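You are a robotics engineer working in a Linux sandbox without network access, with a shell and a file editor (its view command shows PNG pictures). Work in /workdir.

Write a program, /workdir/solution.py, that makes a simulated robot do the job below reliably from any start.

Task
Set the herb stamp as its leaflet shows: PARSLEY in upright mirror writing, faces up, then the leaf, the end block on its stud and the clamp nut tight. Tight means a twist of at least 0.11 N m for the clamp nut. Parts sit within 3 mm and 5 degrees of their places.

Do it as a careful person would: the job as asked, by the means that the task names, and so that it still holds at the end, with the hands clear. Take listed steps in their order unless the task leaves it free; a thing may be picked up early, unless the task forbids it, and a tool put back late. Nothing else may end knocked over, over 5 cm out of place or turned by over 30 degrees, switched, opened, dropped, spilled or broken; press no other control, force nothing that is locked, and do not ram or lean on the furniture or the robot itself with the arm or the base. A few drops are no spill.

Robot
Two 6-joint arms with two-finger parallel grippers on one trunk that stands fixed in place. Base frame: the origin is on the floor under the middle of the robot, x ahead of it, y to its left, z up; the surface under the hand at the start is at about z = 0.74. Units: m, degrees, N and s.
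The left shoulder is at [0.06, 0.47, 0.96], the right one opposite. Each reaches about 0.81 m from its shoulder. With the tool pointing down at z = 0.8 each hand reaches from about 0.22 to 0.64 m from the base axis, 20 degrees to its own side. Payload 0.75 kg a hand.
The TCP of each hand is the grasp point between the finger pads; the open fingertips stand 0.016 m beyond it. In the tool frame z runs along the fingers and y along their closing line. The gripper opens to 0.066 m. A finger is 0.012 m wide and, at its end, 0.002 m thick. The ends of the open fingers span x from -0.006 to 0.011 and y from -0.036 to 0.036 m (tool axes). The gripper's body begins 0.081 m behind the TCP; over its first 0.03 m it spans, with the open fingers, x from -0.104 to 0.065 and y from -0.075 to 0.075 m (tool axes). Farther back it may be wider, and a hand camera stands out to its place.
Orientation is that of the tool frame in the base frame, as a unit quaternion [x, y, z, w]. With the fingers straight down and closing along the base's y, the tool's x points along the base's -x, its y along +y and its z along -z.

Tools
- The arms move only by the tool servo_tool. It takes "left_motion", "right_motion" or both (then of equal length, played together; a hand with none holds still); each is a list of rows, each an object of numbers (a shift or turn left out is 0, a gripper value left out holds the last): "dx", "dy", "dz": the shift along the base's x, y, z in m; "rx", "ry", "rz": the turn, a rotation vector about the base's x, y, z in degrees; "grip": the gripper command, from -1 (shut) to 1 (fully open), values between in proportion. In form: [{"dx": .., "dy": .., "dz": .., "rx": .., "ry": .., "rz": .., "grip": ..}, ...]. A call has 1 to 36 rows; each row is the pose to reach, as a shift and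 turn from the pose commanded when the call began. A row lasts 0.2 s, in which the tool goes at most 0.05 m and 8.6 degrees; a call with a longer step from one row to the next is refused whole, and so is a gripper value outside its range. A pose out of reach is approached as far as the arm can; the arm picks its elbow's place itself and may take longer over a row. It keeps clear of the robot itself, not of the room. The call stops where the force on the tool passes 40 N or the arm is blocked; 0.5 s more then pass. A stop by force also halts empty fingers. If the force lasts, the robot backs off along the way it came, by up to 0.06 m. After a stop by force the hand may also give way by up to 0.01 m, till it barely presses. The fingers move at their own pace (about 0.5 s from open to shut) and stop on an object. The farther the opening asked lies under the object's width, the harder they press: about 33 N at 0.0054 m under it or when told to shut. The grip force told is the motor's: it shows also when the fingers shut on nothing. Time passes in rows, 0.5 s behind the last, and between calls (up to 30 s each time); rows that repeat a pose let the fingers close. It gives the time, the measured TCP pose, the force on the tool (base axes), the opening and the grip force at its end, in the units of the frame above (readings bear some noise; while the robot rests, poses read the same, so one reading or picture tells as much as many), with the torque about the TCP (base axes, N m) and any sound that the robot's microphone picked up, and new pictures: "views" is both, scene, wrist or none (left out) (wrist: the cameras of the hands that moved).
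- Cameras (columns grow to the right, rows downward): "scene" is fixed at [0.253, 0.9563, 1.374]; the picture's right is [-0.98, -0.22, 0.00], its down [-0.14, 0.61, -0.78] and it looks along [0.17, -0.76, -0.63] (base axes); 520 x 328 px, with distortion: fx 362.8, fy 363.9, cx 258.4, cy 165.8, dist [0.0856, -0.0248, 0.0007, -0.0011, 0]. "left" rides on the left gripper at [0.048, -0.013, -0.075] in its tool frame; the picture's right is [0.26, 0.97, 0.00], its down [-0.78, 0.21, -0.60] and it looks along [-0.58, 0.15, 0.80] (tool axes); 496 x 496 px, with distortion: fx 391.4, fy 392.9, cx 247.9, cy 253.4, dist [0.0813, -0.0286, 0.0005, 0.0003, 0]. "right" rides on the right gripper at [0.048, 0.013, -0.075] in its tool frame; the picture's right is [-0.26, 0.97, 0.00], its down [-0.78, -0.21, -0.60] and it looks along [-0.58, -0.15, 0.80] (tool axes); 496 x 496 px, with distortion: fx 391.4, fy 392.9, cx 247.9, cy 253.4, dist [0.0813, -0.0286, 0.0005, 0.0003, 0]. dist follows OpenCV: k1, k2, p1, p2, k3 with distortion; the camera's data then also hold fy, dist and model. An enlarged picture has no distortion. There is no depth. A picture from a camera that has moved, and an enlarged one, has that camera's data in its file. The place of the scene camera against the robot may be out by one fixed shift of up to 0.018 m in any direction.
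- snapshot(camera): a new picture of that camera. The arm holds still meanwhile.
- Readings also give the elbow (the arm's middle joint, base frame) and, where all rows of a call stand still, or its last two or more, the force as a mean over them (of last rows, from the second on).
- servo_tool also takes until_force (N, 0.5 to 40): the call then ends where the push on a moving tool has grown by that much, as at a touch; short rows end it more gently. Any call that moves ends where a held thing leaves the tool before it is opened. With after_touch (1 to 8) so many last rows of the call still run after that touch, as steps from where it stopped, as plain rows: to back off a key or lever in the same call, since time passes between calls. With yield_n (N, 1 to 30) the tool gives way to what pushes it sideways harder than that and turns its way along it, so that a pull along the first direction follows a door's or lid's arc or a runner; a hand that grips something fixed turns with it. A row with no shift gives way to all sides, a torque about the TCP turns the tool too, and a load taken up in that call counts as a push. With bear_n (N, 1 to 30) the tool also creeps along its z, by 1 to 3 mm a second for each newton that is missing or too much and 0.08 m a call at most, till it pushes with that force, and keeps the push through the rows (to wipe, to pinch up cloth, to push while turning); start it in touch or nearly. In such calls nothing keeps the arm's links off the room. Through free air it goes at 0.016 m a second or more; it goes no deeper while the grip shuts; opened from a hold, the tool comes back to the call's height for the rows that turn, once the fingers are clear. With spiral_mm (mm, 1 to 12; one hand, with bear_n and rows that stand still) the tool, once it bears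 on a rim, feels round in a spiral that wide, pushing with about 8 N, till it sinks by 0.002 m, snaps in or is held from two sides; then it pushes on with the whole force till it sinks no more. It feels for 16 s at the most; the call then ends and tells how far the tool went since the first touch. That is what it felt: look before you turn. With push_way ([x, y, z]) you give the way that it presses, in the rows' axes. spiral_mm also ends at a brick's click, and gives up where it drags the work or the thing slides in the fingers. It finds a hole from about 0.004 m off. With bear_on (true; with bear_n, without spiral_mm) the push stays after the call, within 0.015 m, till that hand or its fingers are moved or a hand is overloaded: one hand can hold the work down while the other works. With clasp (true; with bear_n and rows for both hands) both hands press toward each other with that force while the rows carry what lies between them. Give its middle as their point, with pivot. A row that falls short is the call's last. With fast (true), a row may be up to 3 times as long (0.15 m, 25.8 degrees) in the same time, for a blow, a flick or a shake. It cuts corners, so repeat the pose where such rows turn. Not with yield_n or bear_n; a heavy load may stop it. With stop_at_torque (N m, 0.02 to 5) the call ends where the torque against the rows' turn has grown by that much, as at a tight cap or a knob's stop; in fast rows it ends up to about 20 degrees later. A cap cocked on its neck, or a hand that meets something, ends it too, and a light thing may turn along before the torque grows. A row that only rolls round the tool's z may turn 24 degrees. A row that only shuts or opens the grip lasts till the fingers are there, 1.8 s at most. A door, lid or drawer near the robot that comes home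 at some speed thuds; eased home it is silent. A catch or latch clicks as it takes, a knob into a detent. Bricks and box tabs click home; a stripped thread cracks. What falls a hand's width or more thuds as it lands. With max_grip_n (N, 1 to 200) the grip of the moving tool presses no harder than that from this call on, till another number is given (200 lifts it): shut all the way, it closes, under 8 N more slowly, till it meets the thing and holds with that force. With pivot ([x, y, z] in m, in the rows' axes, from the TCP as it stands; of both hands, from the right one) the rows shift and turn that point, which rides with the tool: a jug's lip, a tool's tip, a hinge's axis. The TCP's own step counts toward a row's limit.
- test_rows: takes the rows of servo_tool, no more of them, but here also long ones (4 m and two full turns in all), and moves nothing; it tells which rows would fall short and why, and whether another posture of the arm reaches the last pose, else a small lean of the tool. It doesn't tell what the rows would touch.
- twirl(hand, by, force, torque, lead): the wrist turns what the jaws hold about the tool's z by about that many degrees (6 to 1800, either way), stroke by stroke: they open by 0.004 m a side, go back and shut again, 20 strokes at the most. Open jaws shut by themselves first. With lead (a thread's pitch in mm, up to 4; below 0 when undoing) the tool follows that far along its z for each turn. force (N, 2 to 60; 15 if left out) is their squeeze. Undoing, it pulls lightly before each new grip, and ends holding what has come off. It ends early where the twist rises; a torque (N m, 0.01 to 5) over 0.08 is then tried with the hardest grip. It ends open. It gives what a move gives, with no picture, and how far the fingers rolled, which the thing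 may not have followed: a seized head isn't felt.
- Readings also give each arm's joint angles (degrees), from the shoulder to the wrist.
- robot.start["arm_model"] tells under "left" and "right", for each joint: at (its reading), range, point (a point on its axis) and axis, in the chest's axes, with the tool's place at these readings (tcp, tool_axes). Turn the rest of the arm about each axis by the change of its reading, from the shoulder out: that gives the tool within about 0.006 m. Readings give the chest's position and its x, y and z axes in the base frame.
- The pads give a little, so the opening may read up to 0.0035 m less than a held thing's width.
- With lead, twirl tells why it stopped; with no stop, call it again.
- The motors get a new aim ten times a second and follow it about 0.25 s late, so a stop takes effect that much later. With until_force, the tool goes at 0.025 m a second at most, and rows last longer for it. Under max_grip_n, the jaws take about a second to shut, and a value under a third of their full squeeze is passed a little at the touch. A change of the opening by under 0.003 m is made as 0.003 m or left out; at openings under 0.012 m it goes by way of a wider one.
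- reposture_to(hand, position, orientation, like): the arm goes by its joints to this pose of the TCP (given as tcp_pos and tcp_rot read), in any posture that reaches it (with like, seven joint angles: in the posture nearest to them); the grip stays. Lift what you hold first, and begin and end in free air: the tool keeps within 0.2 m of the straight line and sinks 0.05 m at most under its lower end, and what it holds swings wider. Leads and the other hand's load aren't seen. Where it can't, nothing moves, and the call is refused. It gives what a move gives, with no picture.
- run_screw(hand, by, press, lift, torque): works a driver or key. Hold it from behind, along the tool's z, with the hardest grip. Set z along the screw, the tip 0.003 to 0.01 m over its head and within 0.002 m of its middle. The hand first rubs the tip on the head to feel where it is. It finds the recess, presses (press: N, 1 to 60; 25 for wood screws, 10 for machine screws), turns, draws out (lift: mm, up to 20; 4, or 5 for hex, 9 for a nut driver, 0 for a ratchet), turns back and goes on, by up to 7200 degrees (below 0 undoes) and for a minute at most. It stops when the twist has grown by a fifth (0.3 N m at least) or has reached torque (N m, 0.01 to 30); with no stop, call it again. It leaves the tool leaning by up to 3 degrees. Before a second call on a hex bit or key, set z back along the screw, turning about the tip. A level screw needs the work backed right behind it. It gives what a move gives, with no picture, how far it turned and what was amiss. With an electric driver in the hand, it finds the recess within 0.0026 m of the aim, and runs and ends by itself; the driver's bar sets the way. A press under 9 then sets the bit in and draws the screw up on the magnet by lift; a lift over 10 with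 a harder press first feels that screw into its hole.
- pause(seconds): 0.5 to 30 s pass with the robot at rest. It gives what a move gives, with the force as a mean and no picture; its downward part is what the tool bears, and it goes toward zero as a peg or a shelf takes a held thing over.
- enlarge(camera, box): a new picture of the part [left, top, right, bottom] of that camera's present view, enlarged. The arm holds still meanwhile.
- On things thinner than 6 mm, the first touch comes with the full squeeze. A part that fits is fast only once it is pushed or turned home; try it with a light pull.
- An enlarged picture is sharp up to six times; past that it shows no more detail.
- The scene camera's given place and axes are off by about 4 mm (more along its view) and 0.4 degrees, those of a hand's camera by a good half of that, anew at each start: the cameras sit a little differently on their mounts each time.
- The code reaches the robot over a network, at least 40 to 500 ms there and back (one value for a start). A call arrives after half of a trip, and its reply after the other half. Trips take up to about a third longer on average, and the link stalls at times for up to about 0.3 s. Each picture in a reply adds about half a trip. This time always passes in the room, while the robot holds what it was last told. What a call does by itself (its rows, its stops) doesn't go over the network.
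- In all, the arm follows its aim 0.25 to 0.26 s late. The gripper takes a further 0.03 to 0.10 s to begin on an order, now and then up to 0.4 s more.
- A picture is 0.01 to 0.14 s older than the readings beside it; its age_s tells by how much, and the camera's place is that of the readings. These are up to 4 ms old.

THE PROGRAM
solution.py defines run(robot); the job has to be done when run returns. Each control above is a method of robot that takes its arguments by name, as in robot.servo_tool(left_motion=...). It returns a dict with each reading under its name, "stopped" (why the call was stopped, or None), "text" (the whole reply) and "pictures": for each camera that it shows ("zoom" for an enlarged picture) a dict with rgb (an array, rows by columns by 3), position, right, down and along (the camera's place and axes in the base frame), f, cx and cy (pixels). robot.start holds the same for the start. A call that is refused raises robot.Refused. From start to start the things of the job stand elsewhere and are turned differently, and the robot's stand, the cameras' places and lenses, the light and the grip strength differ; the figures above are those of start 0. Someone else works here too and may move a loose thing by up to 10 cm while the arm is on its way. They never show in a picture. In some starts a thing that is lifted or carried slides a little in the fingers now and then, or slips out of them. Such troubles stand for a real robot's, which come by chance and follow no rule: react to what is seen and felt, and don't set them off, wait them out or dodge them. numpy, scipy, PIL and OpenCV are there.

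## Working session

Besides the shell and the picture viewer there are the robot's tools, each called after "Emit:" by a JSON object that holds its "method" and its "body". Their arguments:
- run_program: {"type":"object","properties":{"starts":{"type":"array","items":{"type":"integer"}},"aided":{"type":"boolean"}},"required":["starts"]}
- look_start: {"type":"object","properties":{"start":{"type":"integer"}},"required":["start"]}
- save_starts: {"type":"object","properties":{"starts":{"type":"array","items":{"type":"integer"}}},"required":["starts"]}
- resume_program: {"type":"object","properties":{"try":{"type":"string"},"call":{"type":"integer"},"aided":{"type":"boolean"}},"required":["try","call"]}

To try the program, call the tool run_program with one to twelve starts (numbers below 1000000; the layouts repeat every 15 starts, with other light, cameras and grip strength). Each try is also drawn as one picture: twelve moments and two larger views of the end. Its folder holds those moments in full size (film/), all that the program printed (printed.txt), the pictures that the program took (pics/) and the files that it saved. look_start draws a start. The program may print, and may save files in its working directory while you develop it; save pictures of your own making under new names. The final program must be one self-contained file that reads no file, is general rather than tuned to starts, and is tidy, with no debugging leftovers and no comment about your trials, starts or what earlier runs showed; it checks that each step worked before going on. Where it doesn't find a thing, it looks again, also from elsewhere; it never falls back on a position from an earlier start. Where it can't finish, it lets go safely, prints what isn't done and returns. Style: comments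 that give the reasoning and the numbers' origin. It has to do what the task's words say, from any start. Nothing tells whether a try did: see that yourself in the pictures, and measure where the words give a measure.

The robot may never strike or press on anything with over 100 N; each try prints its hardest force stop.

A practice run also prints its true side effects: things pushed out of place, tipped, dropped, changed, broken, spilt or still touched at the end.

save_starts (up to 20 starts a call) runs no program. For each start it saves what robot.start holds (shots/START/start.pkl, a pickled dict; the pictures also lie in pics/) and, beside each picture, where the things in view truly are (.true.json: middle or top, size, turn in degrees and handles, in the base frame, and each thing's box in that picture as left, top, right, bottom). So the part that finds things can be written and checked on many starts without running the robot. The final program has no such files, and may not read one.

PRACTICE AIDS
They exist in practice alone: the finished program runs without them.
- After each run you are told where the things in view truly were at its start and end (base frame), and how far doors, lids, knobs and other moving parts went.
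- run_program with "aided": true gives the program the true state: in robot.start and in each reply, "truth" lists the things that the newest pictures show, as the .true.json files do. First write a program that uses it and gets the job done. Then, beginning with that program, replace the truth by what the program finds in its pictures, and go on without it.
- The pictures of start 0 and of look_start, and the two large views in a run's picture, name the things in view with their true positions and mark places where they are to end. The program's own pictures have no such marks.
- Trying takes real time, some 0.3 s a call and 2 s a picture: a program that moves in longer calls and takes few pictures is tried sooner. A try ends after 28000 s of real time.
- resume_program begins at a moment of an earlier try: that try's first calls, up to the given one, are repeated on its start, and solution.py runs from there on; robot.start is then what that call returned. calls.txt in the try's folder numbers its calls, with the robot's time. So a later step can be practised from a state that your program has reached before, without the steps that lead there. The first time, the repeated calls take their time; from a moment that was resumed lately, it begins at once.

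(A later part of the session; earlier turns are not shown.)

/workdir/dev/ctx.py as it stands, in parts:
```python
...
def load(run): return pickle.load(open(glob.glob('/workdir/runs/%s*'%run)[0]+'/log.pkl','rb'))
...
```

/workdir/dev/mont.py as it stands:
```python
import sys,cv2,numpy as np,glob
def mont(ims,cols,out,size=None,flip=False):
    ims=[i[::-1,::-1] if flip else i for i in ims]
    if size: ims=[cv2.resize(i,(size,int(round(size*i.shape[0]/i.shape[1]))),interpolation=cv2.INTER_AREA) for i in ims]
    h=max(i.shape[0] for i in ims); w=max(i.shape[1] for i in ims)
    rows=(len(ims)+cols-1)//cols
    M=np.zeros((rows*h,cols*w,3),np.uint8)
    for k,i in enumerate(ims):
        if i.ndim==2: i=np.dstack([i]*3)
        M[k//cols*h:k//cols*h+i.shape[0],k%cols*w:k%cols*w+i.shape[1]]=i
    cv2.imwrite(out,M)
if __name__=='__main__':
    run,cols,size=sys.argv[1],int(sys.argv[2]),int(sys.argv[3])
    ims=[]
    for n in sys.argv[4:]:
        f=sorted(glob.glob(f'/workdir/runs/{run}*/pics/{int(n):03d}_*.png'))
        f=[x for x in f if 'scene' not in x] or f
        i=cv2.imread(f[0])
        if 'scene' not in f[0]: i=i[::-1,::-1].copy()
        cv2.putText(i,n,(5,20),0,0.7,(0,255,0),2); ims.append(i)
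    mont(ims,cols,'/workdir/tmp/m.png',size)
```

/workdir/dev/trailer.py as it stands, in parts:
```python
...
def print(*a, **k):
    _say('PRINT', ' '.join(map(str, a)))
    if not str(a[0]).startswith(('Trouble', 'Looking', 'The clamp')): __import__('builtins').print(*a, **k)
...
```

```bash
cd /workdir && cat src/60_hand* && cat src/80_plan*
```

```text
# ---------------------------------------------------------------------------------------------
# The hand and its camera
# ---------------------------------------------------------------------------------------------

# A finger's outline in the tool's axes, measured in the hand's pictures, y from its inner face:
# the corners of its tip, and the directions of the two edges that run back from there.
TIP_NEAR, TIP_FAR = np.array([9.1, 0.1, 16.5]), np.array([-0.7, 0.0, 16.2])
TIP_OUTER = TIP_NEAR + (0, 1.6, 0)
BACK_NEAR, BACK_FAR = np.array([0.21, 0.40, -1.0]), np.array([-0.35, 0.10, -1.0])
# The underside of a carried thing clears the blocks on the board and in the holder (38 mm), even
# if it has slid by 5 mm and the outstretched arm is 8 mm lower than it is reckoned to be.
LIFT = 60.0
CARRY = TABLE + LIFT
# At this height the hand passes over everything on the table, and sees a good part of it.
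HIGH = TABLE + 240
# From this far back along the tool, a thing shows whole between the open fingers.
HOVER = 55.0


def on_both_fingers(points, opening):
    return [(np.asarray(points, float) + (0, opening / 2, 0)) * (1, side, 1) for side in (1, -1)]


class OpenFingers:
    step, crease_trust = 1.0, 1.0

    def edges(self, eye, step):
        one = np.vstack([line_edge(TIP_NEAR - EX, TIP_FAR + EX, -EY, RIM, 0.7),
                         line_edge(TIP_OUTER + 3 * BACK_NEAR, TIP_OUTER + 18 * BACK_NEAR, EX, RIM, 1),
                         line_edge(TIP_FAR + 2 * BACK_FAR, TIP_FAR + 30 * BACK_FAR, -EY, RIM, 2)])
        one[:, 1] += FULL_OPENING / 2
        return np.vstack([one, one * (1, -1, 1, 1, -1, 1, 1, -1, 1, 1)])


class Hand(Arm):
    """An arm with its camera."""

    def __init__(self, robot, side):
        super().__init__(robot, side)
        camera = robot.start["pictures"][side]
        axes = np.array([camera["right"], camera["down"], camera["along"]]).T
        self.mount = inverse(self.pose) @ frame(Rotation.from_matrix(axes).as_matrix(),
                                                1000 * np.array(camera["position"]))
        self.f, self.centre, self.size = camera["f"], (camera["cx"], camera["cy"]), camera["rgb"].shape[1::-1]
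        lens = [np.array([[self.f, 0, camera["cx"]], [0, fy, camera["cy"]], [0, 0, 1]])
                for fy in (camera.get("fy", self.f), self.f)]
        self.straighten = cv2.initUndistortRectifyMap(
            lens[0], np.array(camera.get("dist", np.zeros(5))), None, lens[1], self.size, cv2.CV_32FC1)
        self.inside = cv2.erode(cv2.remap(np.ones(self.size[::-1], np.float32), *self.straighten,
                                          cv2.INTER_NEAREST), disc(2), borderValue=0)
        self.gains = np.ones(3, np.float32)
        # The thing in the fingers, its pose in the tool's axes, and the grasp that it was taken in.
        self.held, self.hold, self.grasp = None, None, None
        # By how much the pads give, and how often the hand has been stopped on its way.
        self.give, self.bumps = 1.0, 0

    @property
    def empty(self):
        """Whether the shut fingers hold nothing: the thinnest part is 12 mm thick."""
        return self.opening < 8

    @property
    def screens(self):
        """What the held thing hides from the camera."""
        return [(self.held.shape, self.pose @ self.hold)] if self.held else []

    def shut(self):
        self.grip(0)

    def go(self, *targets, **options):
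        if not self.passable(self.pose, *targets):
            raise Trouble("a pose is out of reach")
        if stopped := self.move(*targets, **options):
            self.bumps += not self.empty
            raise Trouble(stopped)

    def close_in(self, target, tolerance):
        """Corrects the pose a few times, till it is within the tolerances along the tool's axes."""
        nudge = np.zeros(3)
        for tries in range(6):
            miss = inverse(self.pose) @ target
            excess = (np.abs(miss[:3, 3]) - tolerance).max()
            if excess < 0 and angle_between(miss[:3, 2], EZ) < 1.5:
                return
            # The joints' friction alone leaves a few millimetres, and less with each try.
            if excess > 9 - 1.3 * tries and tries > 1:
                raise Trouble("something is in the hand's way")
            if tries < 5:
                self.go(shift(*nudge) @ target)
                nudge = np.clip(nudge + 0.5 * (target - self.pose)[:3, 3], -1.5, 1.5)

    def back_off(self, opening):
        """Opens and draws back along the fingers or, where the arm is too short for that, upward."""
        self.grip(opening)
        inward = 0.4 * HOVER * unit(self.shoulder - self.pose[:3, 3])
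        ways = [(backed(self.pose, 20), backed(self.pose, HOVER)),
                (shift(z=20) @ self.pose, shift(z=HOVER) @ self.pose),
                (shift(*inward + HOVER * EZ) @ self.pose,)]
        self.go(*next((way for way in ways if self.passable(self.pose, *way)), ways[0]), pace=15)

    def raised(self, T):
        """The pose, lifted till a held thing or the empty fingertips pass over all that lies about."""
        outline = apply(self.hold, self.held.corners) if self.held else [TIP_NEAR, TIP_FAR]
        return shift(z=max(CARRY - apply(T, outline)[:, 2].min(), 0)) @ T

    def tucked(self, T):
        """The pose high up and close in, in line with T, from which the arm gets anywhere."""
        bearing, roll = self.bearing(T[:3, 3]), np.clip(self.backward(T)[5], -160, 160)
        return tool(self.shoulder * (1, 1, 0) + turn(EZ * bearing) @ (360, 0, HIGH), bearing - roll)

    def travel(self, target, opening=None):
        """Goes to the target from free air. It stays low only between two low poses, which lie
        among the job's flat parts: the clay extruder beside them is tall."""
        if self.spare(target) < 0.5:
            raise Trouble("a pose is out of reach")
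        for _ in range(2):
            if not self.sure:
                self.renew_command()
            high = [int(T[2, 3] > HIGH - 40) for T in (self.pose, target)]
            start, end = self.raised(self.pose), self.raised(target)
            tucked = [self.tucked(self.pose), self.tucked(target)]
            ways = [[start, end]] * (high[0] == high[1] and not self.bumps) + [
                [start, *tucked[high[0]:2 - high[1]], end], [start, *tucked, end], tucked]
            ways = [[T for T in way if min(np.linalg.norm(T - U) for U in (self.pose, target)) > 3] + [target]
                    for way in ways]
            way = next((way for way in ways if self.passable(self.pose, *way)), None)
            if way is None:
                raise Trouble("there is no way to a pose")
            self.go(*way, opening=opening)
            if self.sure:
                return

    def clear_of_fingers(self, opening, margin=2):
        """Which pixels show the room."""
        hidden, lens = np.zeros(self.size[::-1], np.uint8), View(None, self.f, self.centre, self.mount, None)
        outline = [TIP_NEAR, TIP_FAR, TIP_OUTER, TIP_OUTER + 75 * BACK_NEAR, TIP_FAR + 75 * BACK_FAR,
                   TIP_FAR + 75 * BACK_FAR + (20, 25, 0)]
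        for finger in on_both_fingers(outline, opening):
            cv2.fillConvexPoly(hidden, cv2.convexHull(np.round(lens.project(finger)).astype(np.int32)), 1)
        return self.inside * (1 - cv2.dilate(hidden, disc(margin)))

    def shoot(self):
        """A picture without distortion, with the joints' readings and the opening at the time."""
        self.send([self.command], views="wrist")
        rgb = self.reply["pictures"][self.side]["rgb"].astype(np.float32)
        return np.clip(cv2.remap(rgb, *self.straighten, cv2.INTER_CUBIC), 0, 255), self.joints, self.opening

    def develop(self, shot):
        rgb, joints, opening = shot
        view = View(rgb * self.gains, self.f, self.centre,
                    self.forward(joints + self.offsets) @ self.mount, self.clear_of_fingers(opening))
        view.hand, view.joints = self, joints
        return view

    def look(self):
        return self.develop(self.shoot())

    def calibrate_camera(self, shots):
        """Takes the white balance from the grey table and the camera's seat from the open fingers.

        In the mean of several pictures the room blurs away and the fingers stay sharp."""
        mean = np.mean([shot[0] for shot in shots], axis=0)
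        table = np.median(mean[:self.size[1] // 2][self.clear_of_fingers(FULL_OPENING, 20)[:self.size[1] // 2] > 0], axis=0)
        self.gains = (table.mean() / table).astype(np.float32)
        view, fingers = View(mean, self.f, self.centre, self.mount, self.inside), OpenFingers()
        light = blur(np.log(mean.mean(2) + 10), 2.0)

        def contrast(pose):
            _, uv, normal = edges_in_picture(view, pose, edges)
            return np.tanh(2 * (sample(light, uv + 3 * normal) - sample(light, uv - 3 * normal))).sum()

        # The seat differs by a few millimetres from the one that is told.
        edges, span = fingers.edges(None, None), np.arange(-9, 9.1, 1.0)
        tries = (frame(None, self.mount[:3, :3] @ d) for d in itertools.product(span, span, span[::3]))
        fit = fit_shape(view, fingers, max(tries, key=contrast), (5, 5, 5, 0.2, 0.2, 0.2), reach=6.0)
        self.mount = inverse(fit.pose) @ self.mount
        return fit.support > 0.5


# ---------------------------------------------------------------------------------------------
# Planning: how to take a thing, and where to bring it. Costs are rough, in millimetres of way.
# ---------------------------------------------------------------------------------------------

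# With the fingers straight down, an arm works well between these distances from its shoulder.
NEAR, FAR = 280.0, 560.0
# By test_rows, the robot keeps the gripper out of its stand, a beam that reaches to this x and z.
# The hand is free to turn any way from FRONT on.
STAND, FRONT = np.array([176.0, 845.0]), 265.0
# The middle of the table in front of the robot, and a radius that takes in all that it can reach.
MIDDLE, WHOLE = np.array([520.0, 100.0, TABLE]), 650.0
# The point between the pads that goes over a thing's middle. It lies toward the pads' far edge,
# so that they don't stand out beyond a block, on the side where its neighbour will be.
PAD = np.array([0.5, 0.0, 10.0])
# The gripper's underside, from the task and the scene camera: its rail and its motor housing,
# and the camera, whose middle is 13 mm to one side.
BODY = np.array([*itertools.product((-30, 30), range(-75, 76, 15), (-81,)),
                 *itertools.product(range(-112, -59, 13), (-25, -12, 0, 12, 25), (-88,))], float)
CAMERA = np.array([*itertools.product((32, 48, 65), (-13, 0, 13), (-76, -90))], float)
FINGER = np.array([tip + length * back for length in (0, 8, 16, 28, 45, 70)
                   for tip, back in ((TIP_FAR, BACK_FAR * (1, 4, 1)), (TIP_OUTER, BACK_NEAR))])


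def leaning(position, yaw, lean):
    """The tool leant about its closing line; above 0 the fingers point where the camera looks."""
    return tool(position, yaw, turn(EZ * yaw) @ (0, -lean, 0))


def beyond_reach(hand, xy, margin=0.0):
    """How far the points lie outside the ring in which the hand works well."""
    out = np.linalg.norm(xy - hand.shoulder[:2], axis=-1)
    return (np.maximum(out - FAR + margin, 0) + np.maximum(NEAR + margin - out, 0)
            + np.maximum(FRONT + margin - xy[..., 0], 0))


def awkwardness(hand, xy, yaw, margin=0.0):
    """How far a holder that lies so is from where the hand can fill it."""
    along = np.stack([np.cos(np.radians(yaw)), np.sin(np.radians(yaw))], -1)
    total = 0
    for x in (HOLDER.stud_x, 0, HOLDER.channel_x1):
        out = xy + x * along - hand.shoulder[:2]
        roll = np.abs(wrap(yaw - np.degrees(np.arctan2(out[..., 1], out[..., 0]))))
        total = np.maximum(total, beyond_reach(hand, xy + x * along, margin)
                           + 3 * np.maximum(roll - JOINT_HIGH[5] + 12 + margin / 2, 0))
    return total


class Grasp:
    """A way to take a thing. The closing line is level, and skew to the faces by some degrees,
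    by which the thing turns as the fingers shut. It may be shifted along the thing, or fall
    short of its middle. The fingertips stay above the ground."""

    def __init__(self, thing, ground, hand, face, skew, lean, along, short):
        yaw, self.width = face
        self.hand, self.skew, self.lean, self.along = hand, skew, lean, along
        self.opening = min(self.width + 18 + 0.3 * abs(skew), FULL_OPENING)
        heights = thing.box()[:, 2]
        # A tall thing is taken by its upper 18 mm, a low one as deep as the table allows.
        depth = max(heights.max() - 18, heights.min() + (5.0 if thing.shape is END_BLOCK else 2.5), ground + 3)
        poses = []
        for T in (leaning((0, 0, 0), yaw + skew, lean), leaning((0, 0, 0), yaw, lean)):
            T[:2, 3] = (thing.middle + along * thing.pose[:3, 0] - apply(T, PAD + short * EZ))[:2]
            T[2, 3] = depth - apply(T, [TIP_FAR, TIP_NEAR])[:, 2].min()
            poses.append(T)
        self.approach, self.hold = inverse(thing.pose) @ poses[0], inverse(poses[1]) @ thing.pose
        self.cost = 1.5 * abs(lean) + 3.0 * abs(skew) + 15 * short

    def pose(self, thing):
        return thing.pose @ self.approach


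class Planner:
    def __init__(self, bench, hands):
        self.bench, self.hands = bench, hands
        # Spots that seemed free and were not, and the tool's poses in grasps that failed.
        self.taken, self.failed = [], []

    @staticmethod
    def lookouts(near, radius, height, hands):
        """A few hands and poses at that height, whose views cover the table round a point."""
        cells = Grid((220, -480), (800, 660), 0.05).points(TABLE + 15).reshape(-1, 3)
        cells = cells[np.linalg.norm((cells - near)[:, :2], axis=1) < radius]
        cells = cells[np.min([np.linalg.norm((cells - hand.shoulder)[:, :2], axis=1) for hand in hands], 0) < 745]
        choices, covers = [], []
        for hand in hands:
            clear = cv2.erode(hand.clear_of_fingers(FULL_OPENING), disc(25), borderValue=0)
            for bearing, out, roll, lean in itertools.product(range(-90, 91, 10), range(240, 600, 50),
                                                              range(-50, 51, 25), (-20, -5, 10)):
                T = leaning(hand.shoulder * (1, 1, 0) + turn(EZ * bearing) @ (out, 0, height), bearing + roll, lean)
                if 240 < T[0, 3] < 600 and flat_distance(T[:3, 3], near) < radius + 250 and hand.spare(T) > 3:
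                    view = View(None, hand.f, hand.centre, T @ hand.mount, clear)
                    far = np.linalg.norm(cells - view.eye, axis=1)
                    choices.append((hand, T))
                    covers.append(view.shows(cells) & (far < 430) & (view.eye[2] - cells[:, 2] > 0.7 * far))
        covers, chosen = np.array(covers), []
        while choices and covers.sum(1).max() >= 8:
            best = covers.sum(1).argmax()
            chosen.append(choices[best])
            covers = covers & ~covers[best]
        # The right hand goes first, and each works from the middle toward its own side.
        return sorted(chosen, key=lambda pair: (pair[0].shoulder[1], pair[1][1, 3] * pair[0].shoulder[1]))

    def obstacles(self, *but):
        """How high the table is built over: with a margin of 2 mm, and with one of 12 mm."""
        heights = self.bench.floor.heights(self.bench.known(*but))
        return [cv2.dilate((heights > 0) * (TABLE + heights + above), disc(cells))
                for cells, above in ((1, 3), (6, 9))]

    def strain(self, hand, poses, opening, heights):
        """The cost of tight joints and of a gripper close to things; infinite if impossible."""
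        spare = hand.spare(poses[0])
        if spare < 1.5 or (spare := min(hand.spare(T) for T in poses)) < 1.5:
            return np.inf
        body, fingers = (np.vstack([apply(T, part) for T in poses]) for part in (
            np.vstack([BODY, CAMERA + hand.mount[1, 3] * EY]), np.vstack(on_both_fingers(FINGER, opening))))
        as_read = hand.forward(hand.backward(poses[0]) - hand.offsets) @ inverse(poses[0])
        whole = apply(as_read, np.vstack([body, body - 50 * poses[0][:3, 2], fingers]))
        if body[:, 2].min() < TABLE + 8 or (whole[:, ::2] < STAND + 5).all(1).any():
            return np.inf
        # The camera guides the fingers, but the body goes blind, so it needs the wider margin.
        grazed, hit, near = (np.maximum(sample(built, Floor.grid.cells(points)) - points[:, 2], 0) for points, built in
                             ((fingers, heights[0]), (body, heights[0]), (body, heights[1])))
        failures = sum(np.linalg.norm(T[:3, 3] - poses[0][:3, 3]) < 15 and
                       angle_between(T[:3, :3] @ (1, 0, 1), poses[0][:3, :3] @ (1, 0, 1)) < 12 for T in self.failed)
        return (8 * max(12 - spare, 0) + 40 * max(6 - spare, 0) + 15 * grazed.max() + 0.3 * grazed.sum()
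                + 100 * hit.max() + 15 * near.max() + 100 * failures ** 3)

    def grasps(self, thing, hands, faces, skews=(0,), leans=(0,), alongs=(0,), shorts=(0,), heights=None):
        """The possible grasps, cheapest first. faces are pairs of the camera's yaw and the width."""
        heights, found = heights or self.obstacles(thing), []
        hands = [hand for hand in hands if flat_distance(hand.shoulder, thing.middle) < 770 + max(alongs)]
        ground = self.bench.holder.box()[:, 2].max() if self.bench.at_holder(thing, -6) else -np.inf
        for choices in itertools.product(hands, faces, skews, leans, alongs, shorts):
            grasp = Grasp(thing, ground, *choices)
            T = grasp.pose(thing)
            grasp.cost += self.strain(grasp.hand, [T, backed(T, 20), backed(T, 50), shift(z=LIFT) @ T],
                                      grasp.opening, heights)
            found.append(grasp)
        return sorted((grasp for grasp in found if grasp.cost < np.inf), key=lambda grasp: grasp.cost)

    @staticmethod
    def faces(thing, axes):
        """The yaws at which the fingers close along one of these axes of the thing."""
        if thing.shape is NUT:
            return [(yaw, 2 * NUT.radius) for yaw in range(0, 360, 15)]
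        size = thing.shape.high - thing.shape.low
        return [(heading(thing.pose[:3, k]) + side, size[k]) for k in axes for side in (-90, 90)
                if abs(thing.pose[2, k]) < 0.5]

    def setting_grasp(self, thing, hand, heights=None):
        """The grasp in which a part can be set: straight down, the camera toward the P's end.
        None if it is better to shift the part first."""
        faces = self.faces(thing, [1])[:None if thing.shape is NUT else 1] * int(thing.plumb)
        return next((grasp for grasp in self.grasps(thing, [hand], faces, heights=heights) if grasp.cost < 150), None)

    def spots(self, thing, setter, keep_off):
        """Places on the table where the thing may be put down for the setter, and their costs."""
        cells = Floor.grid.xy[::8, ::8].reshape(-1, 2)
        room = self.bench.floor.room(self.bench.known(thing))[::8, ::8].ravel()
        for point in (*keep_off, *self.taken, *(T[:2, 3] for T in self.failed)):
            room = np.minimum(room, np.linalg.norm(cells - point, axis=1) - HOLDER.half_width)
        room = room - np.linalg.norm((thing.shape.high - thing.shape.low)[:2]) / 2
        # The table is known to be there only between the things that lie on it.
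        span = [other.middle[1] for other in self.bench.known()]
        good = (room > 10) & (cells[:, 0] > FRONT) & (cells[:, 1] > min(span) - 60) & (cells[:, 1] < max(span) - 20)
        cost = (6 * beyond_reach(setter, cells, 15) + 4 * np.maximum(35 - room, 0)
                + 0.3 * np.linalg.norm(cells - thing.middle[:2], axis=1))
        return cells[good], cost[good]

    @staticmethod
    def rightings(thing, grasp):
        """Turns about the closing line that stand the thing up, and their costs. The last few
        degrees can be left out: a block tips over only from 31 degrees on."""
        if thing.upright:
            return [(0, 0)]
        up = grasp.hold[:3, 2]
        level = turn(EY * -grasp.lean) @ up
        if abs(level[2]) > 0.7:
            needed = (-90, 90)
        else:
            needed = (heading((-level[2], -level[0])),)
        return [(angle - np.sign(angle) * short, 4 * short) for angle in needed for short in (0, 6, 12)]

    def ferrying(self, thing, setter, keep_off=(), held=None):
        """The grasp and the tool's last pose that best bring a thing upright to the setter, or
        else lay it so that it can be stood up next. held is a grasp that it is in already."""
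        faces, leans = self.faces(thing, (0, 1)), range(-45, 56, 5)
        skews = (0,) if thing.shape is NUT else (0, -9, 9, -18, 18)
        grasps = [held] if held else (
            self.grasps(thing, self.hands, faces, skews, leans)
            or self.grasps(thing, self.hands, faces, range(-30, 31, 5), (45, 48, 51, 54, 57), shorts=(0, 3, 6)))
        spots = self.spots(thing, setter, keep_off)
        for turns in (self.rightings, lambda *_: [(0, 0)]):
            ways = [(grasp.cost + extra + 30 * (grasp.hand is not setter), grasp, grasp.lean + angle)
                    for grasp in grasps for angle, extra in turns(thing, grasp) if -46 < grasp.lean + angle < 58]
            best = (np.inf, None, None)
            for way in sorted(ways, key=lambda way: way[0])[:24]:
                best = self.placing(thing, setter, *way, *spots, best)
            if best[1]:
                break
        return best[1:]

    def placing(self, thing, setter, base, grasp, lean, cells, costs, best):
        """Improves on the best (cost, grasp, last pose) by putting the thing down at that lean."""
        hand, heights, stood = grasp.hand, self.obstacles(thing), Thing(thing.shape)
        start = shift(z=LIFT) @ grasp.pose(thing)
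        within = np.linalg.norm(cells - hand.shoulder[:2], axis=1) < 590 + HAND * np.sin(np.radians(abs(lean)))
        # All of the best spots are tried, and ever fewer of the worse ones.
        order = np.flatnonzero(within)[np.argsort(costs[within])]
        ranks = np.unique(np.geomspace(1, len(order) + 1, 90, endpoint=False).astype(int))[:len(order)]
        for k, yaw in itertools.product(order[ranks - 1], range(0, 360, 20)):
            cost = base + costs[k] + 0.1 * abs(wrap(yaw - yaw_of(start)))
            if cost >= best[0]:
                continue
            end = standing_at(thing.shape, leaning((0, 0, 0), yaw, lean) @ grasp.hold, cells[k])
            T, bearing = end @ inverse(grasp.hold), setter.bearing(cells[k])
            if end[2, 2] < 0.7:
                # A lying block is easiest to stand up when its face is toward the shoulder.
                cost += abs(wrap(heading(-end[:3, 2]) - bearing))
            cost += self.strain(hand, [T, backed(T, 25), backed(T, HOVER), shift(z=LIFT) @ T], grasp.opening, heights)
            if cost < best[0] and end[2, 2] > 0.7 and thing.shape is not NUT:
                stood.pose = frame(turn(EZ * heading(end[:3, 0])), (*cells[k], TABLE))
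                setting = self.setting_grasp(stood, setter, heights)
                cost += 2 * setting.cost if setting else 400
            if cost < best[0] and hand.passable(start, shift(z=LIFT) @ T):
                best = (cost, grasp, T)
        return best

    def dragging(self, setter):
        """The best grasp and path to bring the holder toward where the setter can fill it, and
        the parts that lie in the way."""
        holder = self.bench.holder
        xy, yaw = holder.pose[:2, 3], heading(holder.pose[:3, 0])
        steps = np.arange(-320, 321, 16.0)
        moves = np.array(list(itertools.product(steps, steps, range(-60, 61, 12))))
        # A move has to bring the holder all the way, or else a good deal closer.
        left = awkwardness(setter, xy + moves[:, :2], yaw + moves[:, 2], 15)
        cost = np.linalg.norm(moves * (1, 1, 1.5), axis=1) + 10 * left + 200 * (left > 10)
        cost[left > max(awkwardness(setter, xy, yaw) - 30, 10)] = np.inf
        moves, cost = moves[np.argsort(cost)[:4000]], np.sort(cost)[:4000]
        # Points along the holder's middle line, for each move and each stage of it.
        stages = np.r_[xy, yaw] + moves[:, None] * np.linspace(0, 1, 13)[:, None]
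        along = np.stack([np.cos(np.radians(stages[..., 2])), np.sin(np.radians(stages[..., 2]))], -1)
        swept = stages[:, :, None, :2] + np.linspace(-90, 90, 10)[:, None] * along[:, :, None]
        loose = [part for part in self.bench.parts if part.pose is not None and not part.in_place]
        room = self.bench.floor.room(self.bench.known(holder, *self.bench.parts))
        lack = np.maximum(HOLDER.half_width + 8 - sample(room, Floor.grid.cells(swept)), 0)
        cost = cost + 60 * (lack.max((1, 2)) - lack[0, 0].max()) + 10 * lack[:, -1].max(1)
        blocking = []
        for part in loose:
            gaps = np.linalg.norm(swept[..., None, :] - np.vstack([part.box()[::2, :2], part.middle[:2]]), axis=-1).min((2, 3))
            blocking.append(gaps.min(1) < np.minimum(HOLDER.half_width + 10, gaps[:, 0] - 1))
            cost = cost + 160 * blocking[-1]
        grasps = self.grasps(holder, self.hands, self.faces(holder, [1]), (0,), range(-20, 51, 10),
                             (-55, -25, 0, 30, 60, 88))
        heights, best = self.obstacles(holder, *self.bench.parts), (np.inf, None, None, None)
        for k in np.argsort(cost)[:1500]:
            path = [frame(turn(EZ * stage[2]), (*stage[:2], holder.pose[2, 3])) for stage in stages[k]]
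            sideways = abs(unit(moves[k, :2]) @ holder.pose[:2, 1]) + abs(moves[k, 2]) / 60
            for grasp in grasps[:40]:
                # Taken far from its middle and pulled sideways, the holder prises the fingers open.
                total = cost[k] + grasp.cost + (0.2 + 1.5 * sideways) * abs(grasp.along)
                if total < best[0] and grasp.hand.spare(path[-1] @ inverse(grasp.hold)) > 1.5:
                    tools = [pose @ inverse(grasp.hold) for pose in path[::3]]
                    total += self.strain(grasp.hand, tools + [backed(tools[-1], 55)], grasp.width, heights)
                    if total < best[0] and grasp.hand.passable(*tools):
                        best = (total, grasp, path, [part for part, blocks in zip(loose, blocking) if blocks[k]])
        return best


def standing_at(shape, pose, xy, level=TABLE):
    """The pose, shifted so that the shape's middle is over xy and its lowest corner at that level."""
    low = apply(pose, corners(shape.low, shape.high))[:, 2].min()
    return shift(*(xy - middle_of(shape, pose)[:2]), level - low) @ pose
```

```bash
cd /workdir && cat src/40_shapes*
```

```text
# ---------------------------------------------------------------------------------------------
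# The shapes, measured in enlarged pictures. Each has its origin in the middle of its underside
# and the axes that it has in the finished stamp: x from the stud toward the P, y the letters' up.
# ---------------------------------------------------------------------------------------------

# Outlines of the raised faces as seen from above, in tenths of a millimetre; "|" begins a hole.
# T, F, V and B belong on the letter board and are here so that they aren't taken for others.
GLYPHS = {
    "P": "-51,71 -62,58 -68,39 -67,15 -59,-3 -46,-15 -24,-25 33,-25 33,-83 68,-83 68,83 -16,83 "
         "-39,78 | -31,40 -24,50 -9,55 33,55 33,3 -9,2 -16,4 -26,11 -31,18 -33,31",
    "A": "-18,84 -72,-84 -41,-84 -28,-40 28,-40 41,-84 72,-84 18,84 | 0,52 20,-14 -20,-14",
    "R": "71,83 -23,83 -45,75 -57,64 -62,53 -65,42 -65,29 -62,15 -56,4 -46,-7 -31,-13 -72,-83 "
         "-35,-83 1,-20 38,-20 38,-83 71,-83 | -29,44 -19,53 -9,55 38,55 38,8 -14,9 -22,12 -30,23",
    "S": "-41,78 -57,64 -63,55 -65,41 -33,37 -29,47 -23,53 -8,58 7,58 18,55 26,49 29,42 28,34 "
         "25,28 16,22 -40,8 -54,1 -63,-9 -70,-23 -69,-45 -65,-58 -54,-70 -41,-77 -20,-83 17,-83 "
         "31,-80 49,-72 58,-65 65,-55 70,-39 37,-33 32,-45 25,-52 12,-57 -11,-57 -20,-56 -30,-51 "
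         "-35,-45 -37,-37 -35,-28 -23,-17 31,-5 45,2 55,11 61,23 63,44 58,60 49,70 38,77 20,83 "
         "-15,84",
    "L": "62,83 26,83 26,-55 -62,-55 -62,-83 62,-83",
    "E": "-62,83 -62,55 32,55 32,14 -55,14 -55,-13 32,-13 32,-56 -68,-56 -68,-83 68,-83 68,83",
    "Y": "-72,83 -17,-14 -17,-83 17,-83 17,-14 72,83 37,83 0,13 -37,83",
    "leaf": "0,98 -22,82 -39,62 -51,37 -55,10 -51,-14 -43,-34 -29,-54 -8,-72 -8,-96 8,-96 8,-72 "
            "29,-54 43,-34 51,-14 55,10 51,37 39,62 22,82",
    "T": "-71,83 -71,55 -18,55 -18,-83 18,-83 18,55 71,55 71,83",
    "F": "-61,83 -61,55 26,55 26,5 -59,5 -59,-22 26,-22 26,-83 61,-83 61,83",
    "V": "-72,83 -16,-83 16,-83 72,83 38,83 0,-46 -38,83",
    "B": "71,83 -21,82 -41,77 -56,66 -62,50 -62,28 -52,12 -36,5 -54,-2 -67,-14 -72,-27 -71,-49 "
         "-66,-61 -58,-69 -46,-77 -19,-83 71,-83 | -36,-25 -27,-14 -12,-10 37,-11 37,-56 -18,-56 "
         "-30,-50 -36,-42 | -27,45 -18,53 -8,56 37,56 37,17 -13,17 -21,21 -27,29",
}


class Block:
    """A wooden block with a raised red face. With no name it is the bare block."""
    stuff, symmetry, step, crease_trust = "wood", 180, 1.0, 0.3
    body, relief, rounding = 27.25, 2.5, 0.6
    low, high = np.array([-8.5, -11.0, 0.0]), np.array([8.5, 11.0, 29.75])

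    def __init__(self, name=None):
        self.name = name
        self.face = np.zeros((240, 240), np.float32)
        if name is None:
            return
        rings = [np.array([p.split(",") for p in ring.split()], int)
                 for ring in GLYPHS[name].split("|")]
        cv2.fillPoly(self.face, [ring + 120 for ring in rings], 1.0)
        self.sides = []
        for number, ring in enumerate(rings):
            sign = np.sign(cv2.contourArea(ring.astype(np.float32), True)) * (-1 if number else 1)
            ring = np.c_[ring / 10, np.zeros(len(ring))]
            self.sides += [(a, b, sign * np.cross(unit(b - a), EZ))
                           for a, b in zip(ring, np.roll(ring, -1, 0))]
        self.outlines = {}

    def raised(self, xy):
        return sample(self.face, xy * 10 + 120)

    def behind_face(self, points, eye):
        way = (eye - points) / np.maximum(eye[2] - points[:, 2:], 1.0)
        rise = self.body + self.relief * np.linspace(0.2, 1, 5)[:, None, None] - points[:, 2:]
        return (self.raised((points + way * rise)[..., :2]) > 0.5).any(0)

    def edges(self, eye, step):
        box = box_edges(self.low, (*self.high[:2], self.body), eye, step, self.rounding, 1.5)
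        if self.name is None or eye[2] < self.body + self.relief:
            return box
        key = round(step, 1)
        if key not in self.outlines:
            self.outlines[key] = np.vstack([line_edge(*side, GLYPH, key) for side in self.sides])
        # Red meets wood at the top of a flank that faces away, and at the foot of one that shows.
        outline = self.outlines[key].copy()
        shows = ((eye - outline[:, :3]) * outline[:, 6:9]).sum(1) > 0
        outline[:, 2] = np.where(shows, self.body, self.body + self.relief)
        way = (eye - outline[:, :3]) / (eye[2] - outline[:, 2:3])
        beyond = outline[:, :3] + 0.5 * outline[:, 6:9] + way * (self.body - outline[:, 2:3])
        outline = outline[~self.behind_face(beyond, eye)]
        return np.vstack([box[~self.behind_face(box[:, :3], eye)], outline])


class EndBlock:
    name, stuff, symmetry, step, crease_trust = "end block", "steel", 180, 1.5, 0.5
    rounding, hole_x, hole = 0.8, -12.0, 4.75
    low, high = np.array([-26.0, -11.0, 0.0]), np.array([26.0, 11.0, 16.0])

    def edges(self, eye, step):
        found = [box_edges(self.low, self.high, eye, step, self.rounding, 1.5)]
        for z, seen in ((0, eye[2] < -20), (self.high[2], eye[2] > self.high[2] + 20)):
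            if seen:
                found.append(circle_edge(np.array([self.hole_x, 0, z]), self.hole, HOLE, step / 2))
        return np.vstack(found)


class Nut:
    stuff, symmetry, step, crease_trust = "brass", 1, 1.2, 0.5

    def __init__(self, name, radius, height, hole):
        self.name, self.radius, self.height, self.hole, self.bevel = name, radius, height, hole, 0.4
        self.low, self.high = np.array([-radius, -radius, 0]), np.array([radius, radius, height])

    def edges(self, eye, step):
        return np.vstack([cylinder_edges(0, self.radius, 0, self.height, self.bevel, eye, step),
                          circle_edge(EZ * self.height, self.hole, RIM, step)])


class Holder:
    name, stuff, symmetry, step, crease_trust = "holder", "brass", 180, 2.0, 0.7
    half_length, half_width, rim, floor = 103.0, 19.0, 16.0, 8.0
    channel_x0, channel_x1, channel_half = -97.3, 93.0, 11.4
    stud_x, stud_radius, stud_top = -83.0, 4.0, 35.0
    low, high = np.array([-103.0, -19.0, 0.0]), np.array([103.0, 19.0, 16.0])

    def edges(self, eye, step):
        size = np.array([self.half_length, self.half_width, self.rim])
        outer = box_edges(size * (-1, -1, 0), size, eye, step, trim=4.0)
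        found = [outer[np.abs(outer[:, 5]) < 0.5]]
        ring = np.array([[self.channel_x0, -self.channel_half, 0], [self.channel_x1, -self.channel_half, 0],
                         [self.channel_x1, self.channel_half, 0], [self.channel_x0, self.channel_half, 0]])
        for a, b in zip(ring, np.roll(ring, -1, 0)):
            inward = np.cross(EZ, unit(b - a))
            # Only a wall that faces the eye makes edges: rim and floor have the same sheen.
            if (eye - a) @ inward > 0.04 * np.linalg.norm(eye - (a + b) / 2):
                found += [line_edge(a + EZ * z, b + EZ * z, inward, CREASE, step)
                          for z in (self.rim, self.floor)]
        found = np.vstack(found)
        found[np.abs(found[:, 4]) > 0.5, 9] = END
        reach = np.array([self.stud_radius, self.stud_radius, 0])
        foot = np.array([self.stud_x, 0, self.floor])
        found = found[~behind_box(found[:, :3], eye, foot - reach, foot + reach + EZ * (self.stud_top - self.floor))]
        stud = cylinder_edges(self.stud_x, self.stud_radius, self.floor, self.stud_top - 1, 0.5, eye, step / 2)
        stud[:, 9] = STUD
        return np.vstack([found, stud[stud[:, 2] > self.floor + 1]])


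class Wall:
    """One of the holder's long walls, as a thing that hides others."""

    def __init__(self, side):
        inner, outer = side * Holder.channel_half, side * Holder.half_width
        self.low = np.array([-Holder.half_length, min(inner, outer), 0])
        self.high = np.array([Holder.half_length, max(inner, outer), Holder.rim])


BLOCKS = {name: Block(name) for name in GLYPHS}
BARE_BLOCK, END_BLOCK, HOLDER = Block(), EndBlock(), Holder()
# The clay extruder's thumb nuts look alike but are larger.
NUT, THUMB_NUT = Nut("clamp nut", 13.0, 12.0, 5.2), Nut("thumb nut", 14.0, 15.0, 5.0)
```

```bash
cd /workdir && cat src/45_find* | sed -n 95,202p; cat dev/ctx.py; python - <<'E'
import json,glob
for s in (0,5,9):
    seen={}
    for f in glob.glob(f'shots/{s}/**/*.true.json',recursive=True):
        d=json.load(open(f))
        for t in (d if isinstance(d,list) else d.get('things',d.get('truth',[]))):
            seen[t['name']]=t
    print(s)
    for k,t in seen.items():
        if 'block' not in k: print('  ',k,t.get('middle',t.get('top')),t.get('size'))
E
```

```text
            if not 9 < size.max() < 34 or view.eye[2] - point[2] < 0.5 * np.linalg.norm(view.eye - point):
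                continue
            # The middle of a glyph's convex hull is close to the middle of its block.
            hull = cv2.moments(cv2.convexHull(pixels.astype(np.float32)))
            if hull["m00"] < 20:
                continue
            point = view.on_level(np.array([hull["m10"], hull["m01"]]) / hull["m00"], TABLE + 30)
            fits = []
            for block, pose in self.guesses(view, point):
                patch = view.patch(point - 12 * EZ, 34, np.clip(1.5 * view.scale_at(point), 2, 4))
                fits.append(fit_shape(patch, block, pose, (10, 10, 8, 3, 3, 10), reach=4.0))
                fits[-1].merit = face_likeness(view, block, fits[-1].pose)
            found += sorted(fits, key=lambda fit: -fit.merit)[:1]
        return found


def edge_field(rgb):
    """The picture's edges, as cosine and sine of twice their direction, at most 1 strong."""
    colour = np.log(blur(rgb, 0.8) + 20) @ CHANNELS
    dx, dy = (cv2.Sobel(colour, -1, *d) / 4 for d in ((1, 0), (0, 1)))
    field = np.dstack([(dx * dx - dy * dy).sum(2), (2 * dx * dy).sum(2)])
    return field / ((dx * dx + dy * dy).sum(2, keepdims=True) + 0.07 ** 2)


def shown_on(view, grid, z):
    """Where the view shows the level z, and steeply enough to be of use."""
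    way = unit(view.eye - grid.points(z))
    return cv2.erode(grid.lay(view, view.clear, z), disc(2)) * ramp(way[..., 2], 0.45, 0.6)


def search(view, shape, rest, near, radius, count, taken=()):
    """The poses (rest, turned and shifted) near a point where the view best shows the top face."""
    edges = shape.edges(apply(inverse(rest), 1e4 * EZ), 0.5)
    points, outward = apply(rest, edges[:, :3]), edges[:, 6:9] @ rest[:3, :3].T
    z = np.median(points[:, 2])
    level = (np.abs(points[:, 2] - z) < 1) & (edges[:, 9] != HOLE)
    points, outward = points[level] * (1, 1, 0), outward[level]
    reach = np.linalg.norm(points, axis=1).max()
    rough = around(near, radius + reach + 8, 0.2)
    shown = rough.xy[shown_on(view, rough, z) > 0.3]
    if len(shown) < 20:
        return []
    grid = Grid(shown.min(0) - 15, shown.max(0) + 15, 0.7 if reach < 50 else 0.4)
    # The top has its outline's edges, is of the right stuff, and is plain within.
    field = edge_field(grid.lay(view, view.rgb, z))
    fill = 0.4 * (grid.lay(view, view.map(shape.stuff), z) - 1) - 0.4 * np.linalg.norm(field, axis=2)
    maps = cv2.split(np.dstack([field, fill + 0.15]) * shown_on(view, grid, z)[..., None])
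    half, scores = int(reach * grid.scale) + 2, []
    yaws = np.arange(0, shape.symmetry, np.degrees(2.5 / grid.scale / reach))
    for yaw in yaws:
        cells = np.round((points @ turn(EZ * yaw).T)[:, :2] * grid.scale).astype(np.int32) + half
        angle = 2 * (np.arctan2(outward[:, 1], outward[:, 0]) + np.radians(yaw))
        cosine, sine, inside = np.zeros((3, 2 * half + 1, 2 * half + 1), np.float32)
        np.add.at(cosine, (cells[:, 1], cells[:, 0]), np.cos(angle) / len(cells))
        np.add.at(sine, (cells[:, 1], cells[:, 0]), np.sin(angle) / len(cells))
        paint(inside, cells, 1)
        inside = cv2.erode(inside, disc(2))
        scores.append(sum(cv2.filter2D(image, -1, kernel, borderType=cv2.BORDER_CONSTANT)
                          for image, kernel in zip(maps, (cosine, sine, inside / inside.sum()))))
    best, turns, found = np.max(scores, 0), np.argmax(scores, 0), []
    best[np.linalg.norm(grid.xy - near[:2], axis=2) > radius] = 0
    for point in taken:
        best[np.linalg.norm(grid.xy - point[:2], axis=2) < 18] = 0
    while len(found) < count and best.max() > 0.2:
        cell = np.unravel_index(best.argmax(), best.shape)
        found.append(frame(turn(EZ * yaws[turns[cell]]), (*grid.xy[cell], 0)) @ rest)
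        best[np.linalg.norm(grid.xy - grid.xy[cell], axis=2) < 6] = 0
    return found


def resting(shape, up, level=TABLE):
    """The shape's pose over the origin when its direction up points upward."""
    R = turn(swing(up, EZ) if up[2] > -0.5 else 180 * EX)
    box = corners(shape.low, shape.high) @ R.T
    return frame(R, (*-box.mean(0)[:2], level - box[:, 2].min()))


def middle_of(shape, pose):
    return apply(pose, (shape.low + shape.high) / 2)


def close_up(view, shape, pose, margin=15):
    """The part of the view round the shape, enlarged so that its edges are a few pixels wide."""
    middle = middle_of(shape, pose)
    if shape is HOLDER:
        return view
    return view.patch(middle, np.linalg.norm(shape.high - shape.low) / 2 + margin,
                      np.clip(1.5 * view.scale_at(middle), 1.5, 4.5))


def track(view, shape, pose, slack, radius, screens=()):
    """The best fit of a shape that may have shifted by up to radius from that pose."""
    patch, middle = close_up(view, shape, pose, radius + 8), middle_of(shape, pose)
    edges, _ = seen_edges(patch, shape, pose, 1.5 * shape.step, screens)
    starts = [pose]
    if len(edges) >= 12:
        points, _, normal = edges_in_picture(patch, pose, edges)
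        twice = np.c_[normal[:, 0] ** 2 - normal[:, 1] ** 2, 2 * normal.prod(1)]
        field = blur(edge_field(patch.rgb) * patch.clear[..., None], 1.5)
        across = turn(swing(view.pose[:3, 2], middle - view.eye)) @ view.pose[:3, :2]
        shifts = around((0, 0), radius, 1.6).xy.reshape(-1, 2) @ across.T
        scores = (sample(field, patch.project(points + shifts[:, None])) * twice).sum((1, 2))
        for _ in range(3):
            best = shifts[scores.argmax()]
            scores[np.linalg.norm(shifts - best, axis=1) < 2.5] = -np.inf
            starts.append(shift(*best) @ pose)
    fits = [fit_shape(patch, shape, start, slack, pose, screens=screens) for start in starts]
    return max(fits, key=lambda fit: (fit.borne_out, fit.support * min(fit.seen, 0.5 + 0.2 * fit.seen)))
"""helpers: replay a run up to a call, keeping the job and all views"""
import glob,sys,pickle,os,io,contextlib
sys.path.insert(0,'/workdir/dev')
exec(compile(''.join(open(f).read() for f in sorted(glob.glob('/workdir/src/[0-9]*.py')))+open('/workdir/dev/trailer.py').read(),'/workdir/solution.py','exec'))
from mont import mont
from builtins import print as say
def load(run): return pickle.load(open(glob.glob('/workdir/runs/%s*'%run)[0]+'/log.pkl','rb'))
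class Fake:
    Refused=RuntimeError
    def __init__(s,start): s.start=start
def shots_of(L,hands):
    out={}
    for i,(n,k,r) in enumerate(L):
        for h in hands:
            if n=='servo_tool' and h.side in r.get('pictures',{}):
                h.read(r); rgb=r['pictures'][h.side]['rgb'].astype(np.float32)
                out[i]=(h,(np.clip(cv2.remap(rgb,*h.straighten,cv2.INTER_CUBIC),0,255),h.joints,h.opening))
    return out
def prepared(run):
    """job with calibrated hands, and a function for the view of each call"""
    L=load(run); _D.update(out=open(os.devnull,'w'),dir='/workdir/tmp/re'); _D['rec']=type('R',(),dict(log=[0],truth={}))()
    job=Job(Fake(L[0][2])); S=shots_of(L,job.hands); f='/workdir/tmp/cal_%s.pkl'%run
    first=[i for i in S if S[i][0].forward(S[i][1][1])[2,3]>940]; first=[i for k,i in enumerate(first) if i==sorted(S)[k]]
    if os.path.exists(f):
        for h,v in zip(job.hands,pickle.load(open(f,'rb'))): h.mount,h.gains,h.offsets=v
    else:
        for h in job.hands: h.calibrate_camera([S[i][1] for i in first if S[i][0] is h])
        job.calibrate([S[i] for i in first]); pickle.dump([(h.mount,h.gains,h.offsets) for h in job.hands],open(f,'wb'))
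    return job,L,first,lambda i:S[i][0].develop(S[i][1])
def truth_at(L,i):
    T={}
    for n,k,r in L[:i+1]:
        for t in r.get('truth') or []: T[t['name']]=t
    return T
def drawn(view,fit,tag='',screens=()):
    _overlay(view,fit,screens,'x'); im=cv2.imread('/workdir/tmp/re/fits/x.jpg'); cv2.putText(im,tag,(4,50),0,0.9,(0,255,255),2); return im
fmt=_fmt; D=_D
0
   stamp holder None [0.206, 0.038, 0.035]
   clamp nut None [0.026, 0.026, 0.012]
   letter board None [0.176, 0.16, 0.013]
   thumb nut None [0.028, 0.028, 0.015]
5
   stamp holder None [0.206, 0.038, 0.035]
   clamp nut None [0.026, 0.026, 0.012]
   thumb nut None [0.028, 0.028, 0.015]
   letter board None [0.176, 0.16, 0.013]
9
   stamp holder None [0.206, 0.038, 0.035]
   clamp nut None [0.026, 0.026, 0.012]
   letter board None [0.176, 0.16, 0.013]
```

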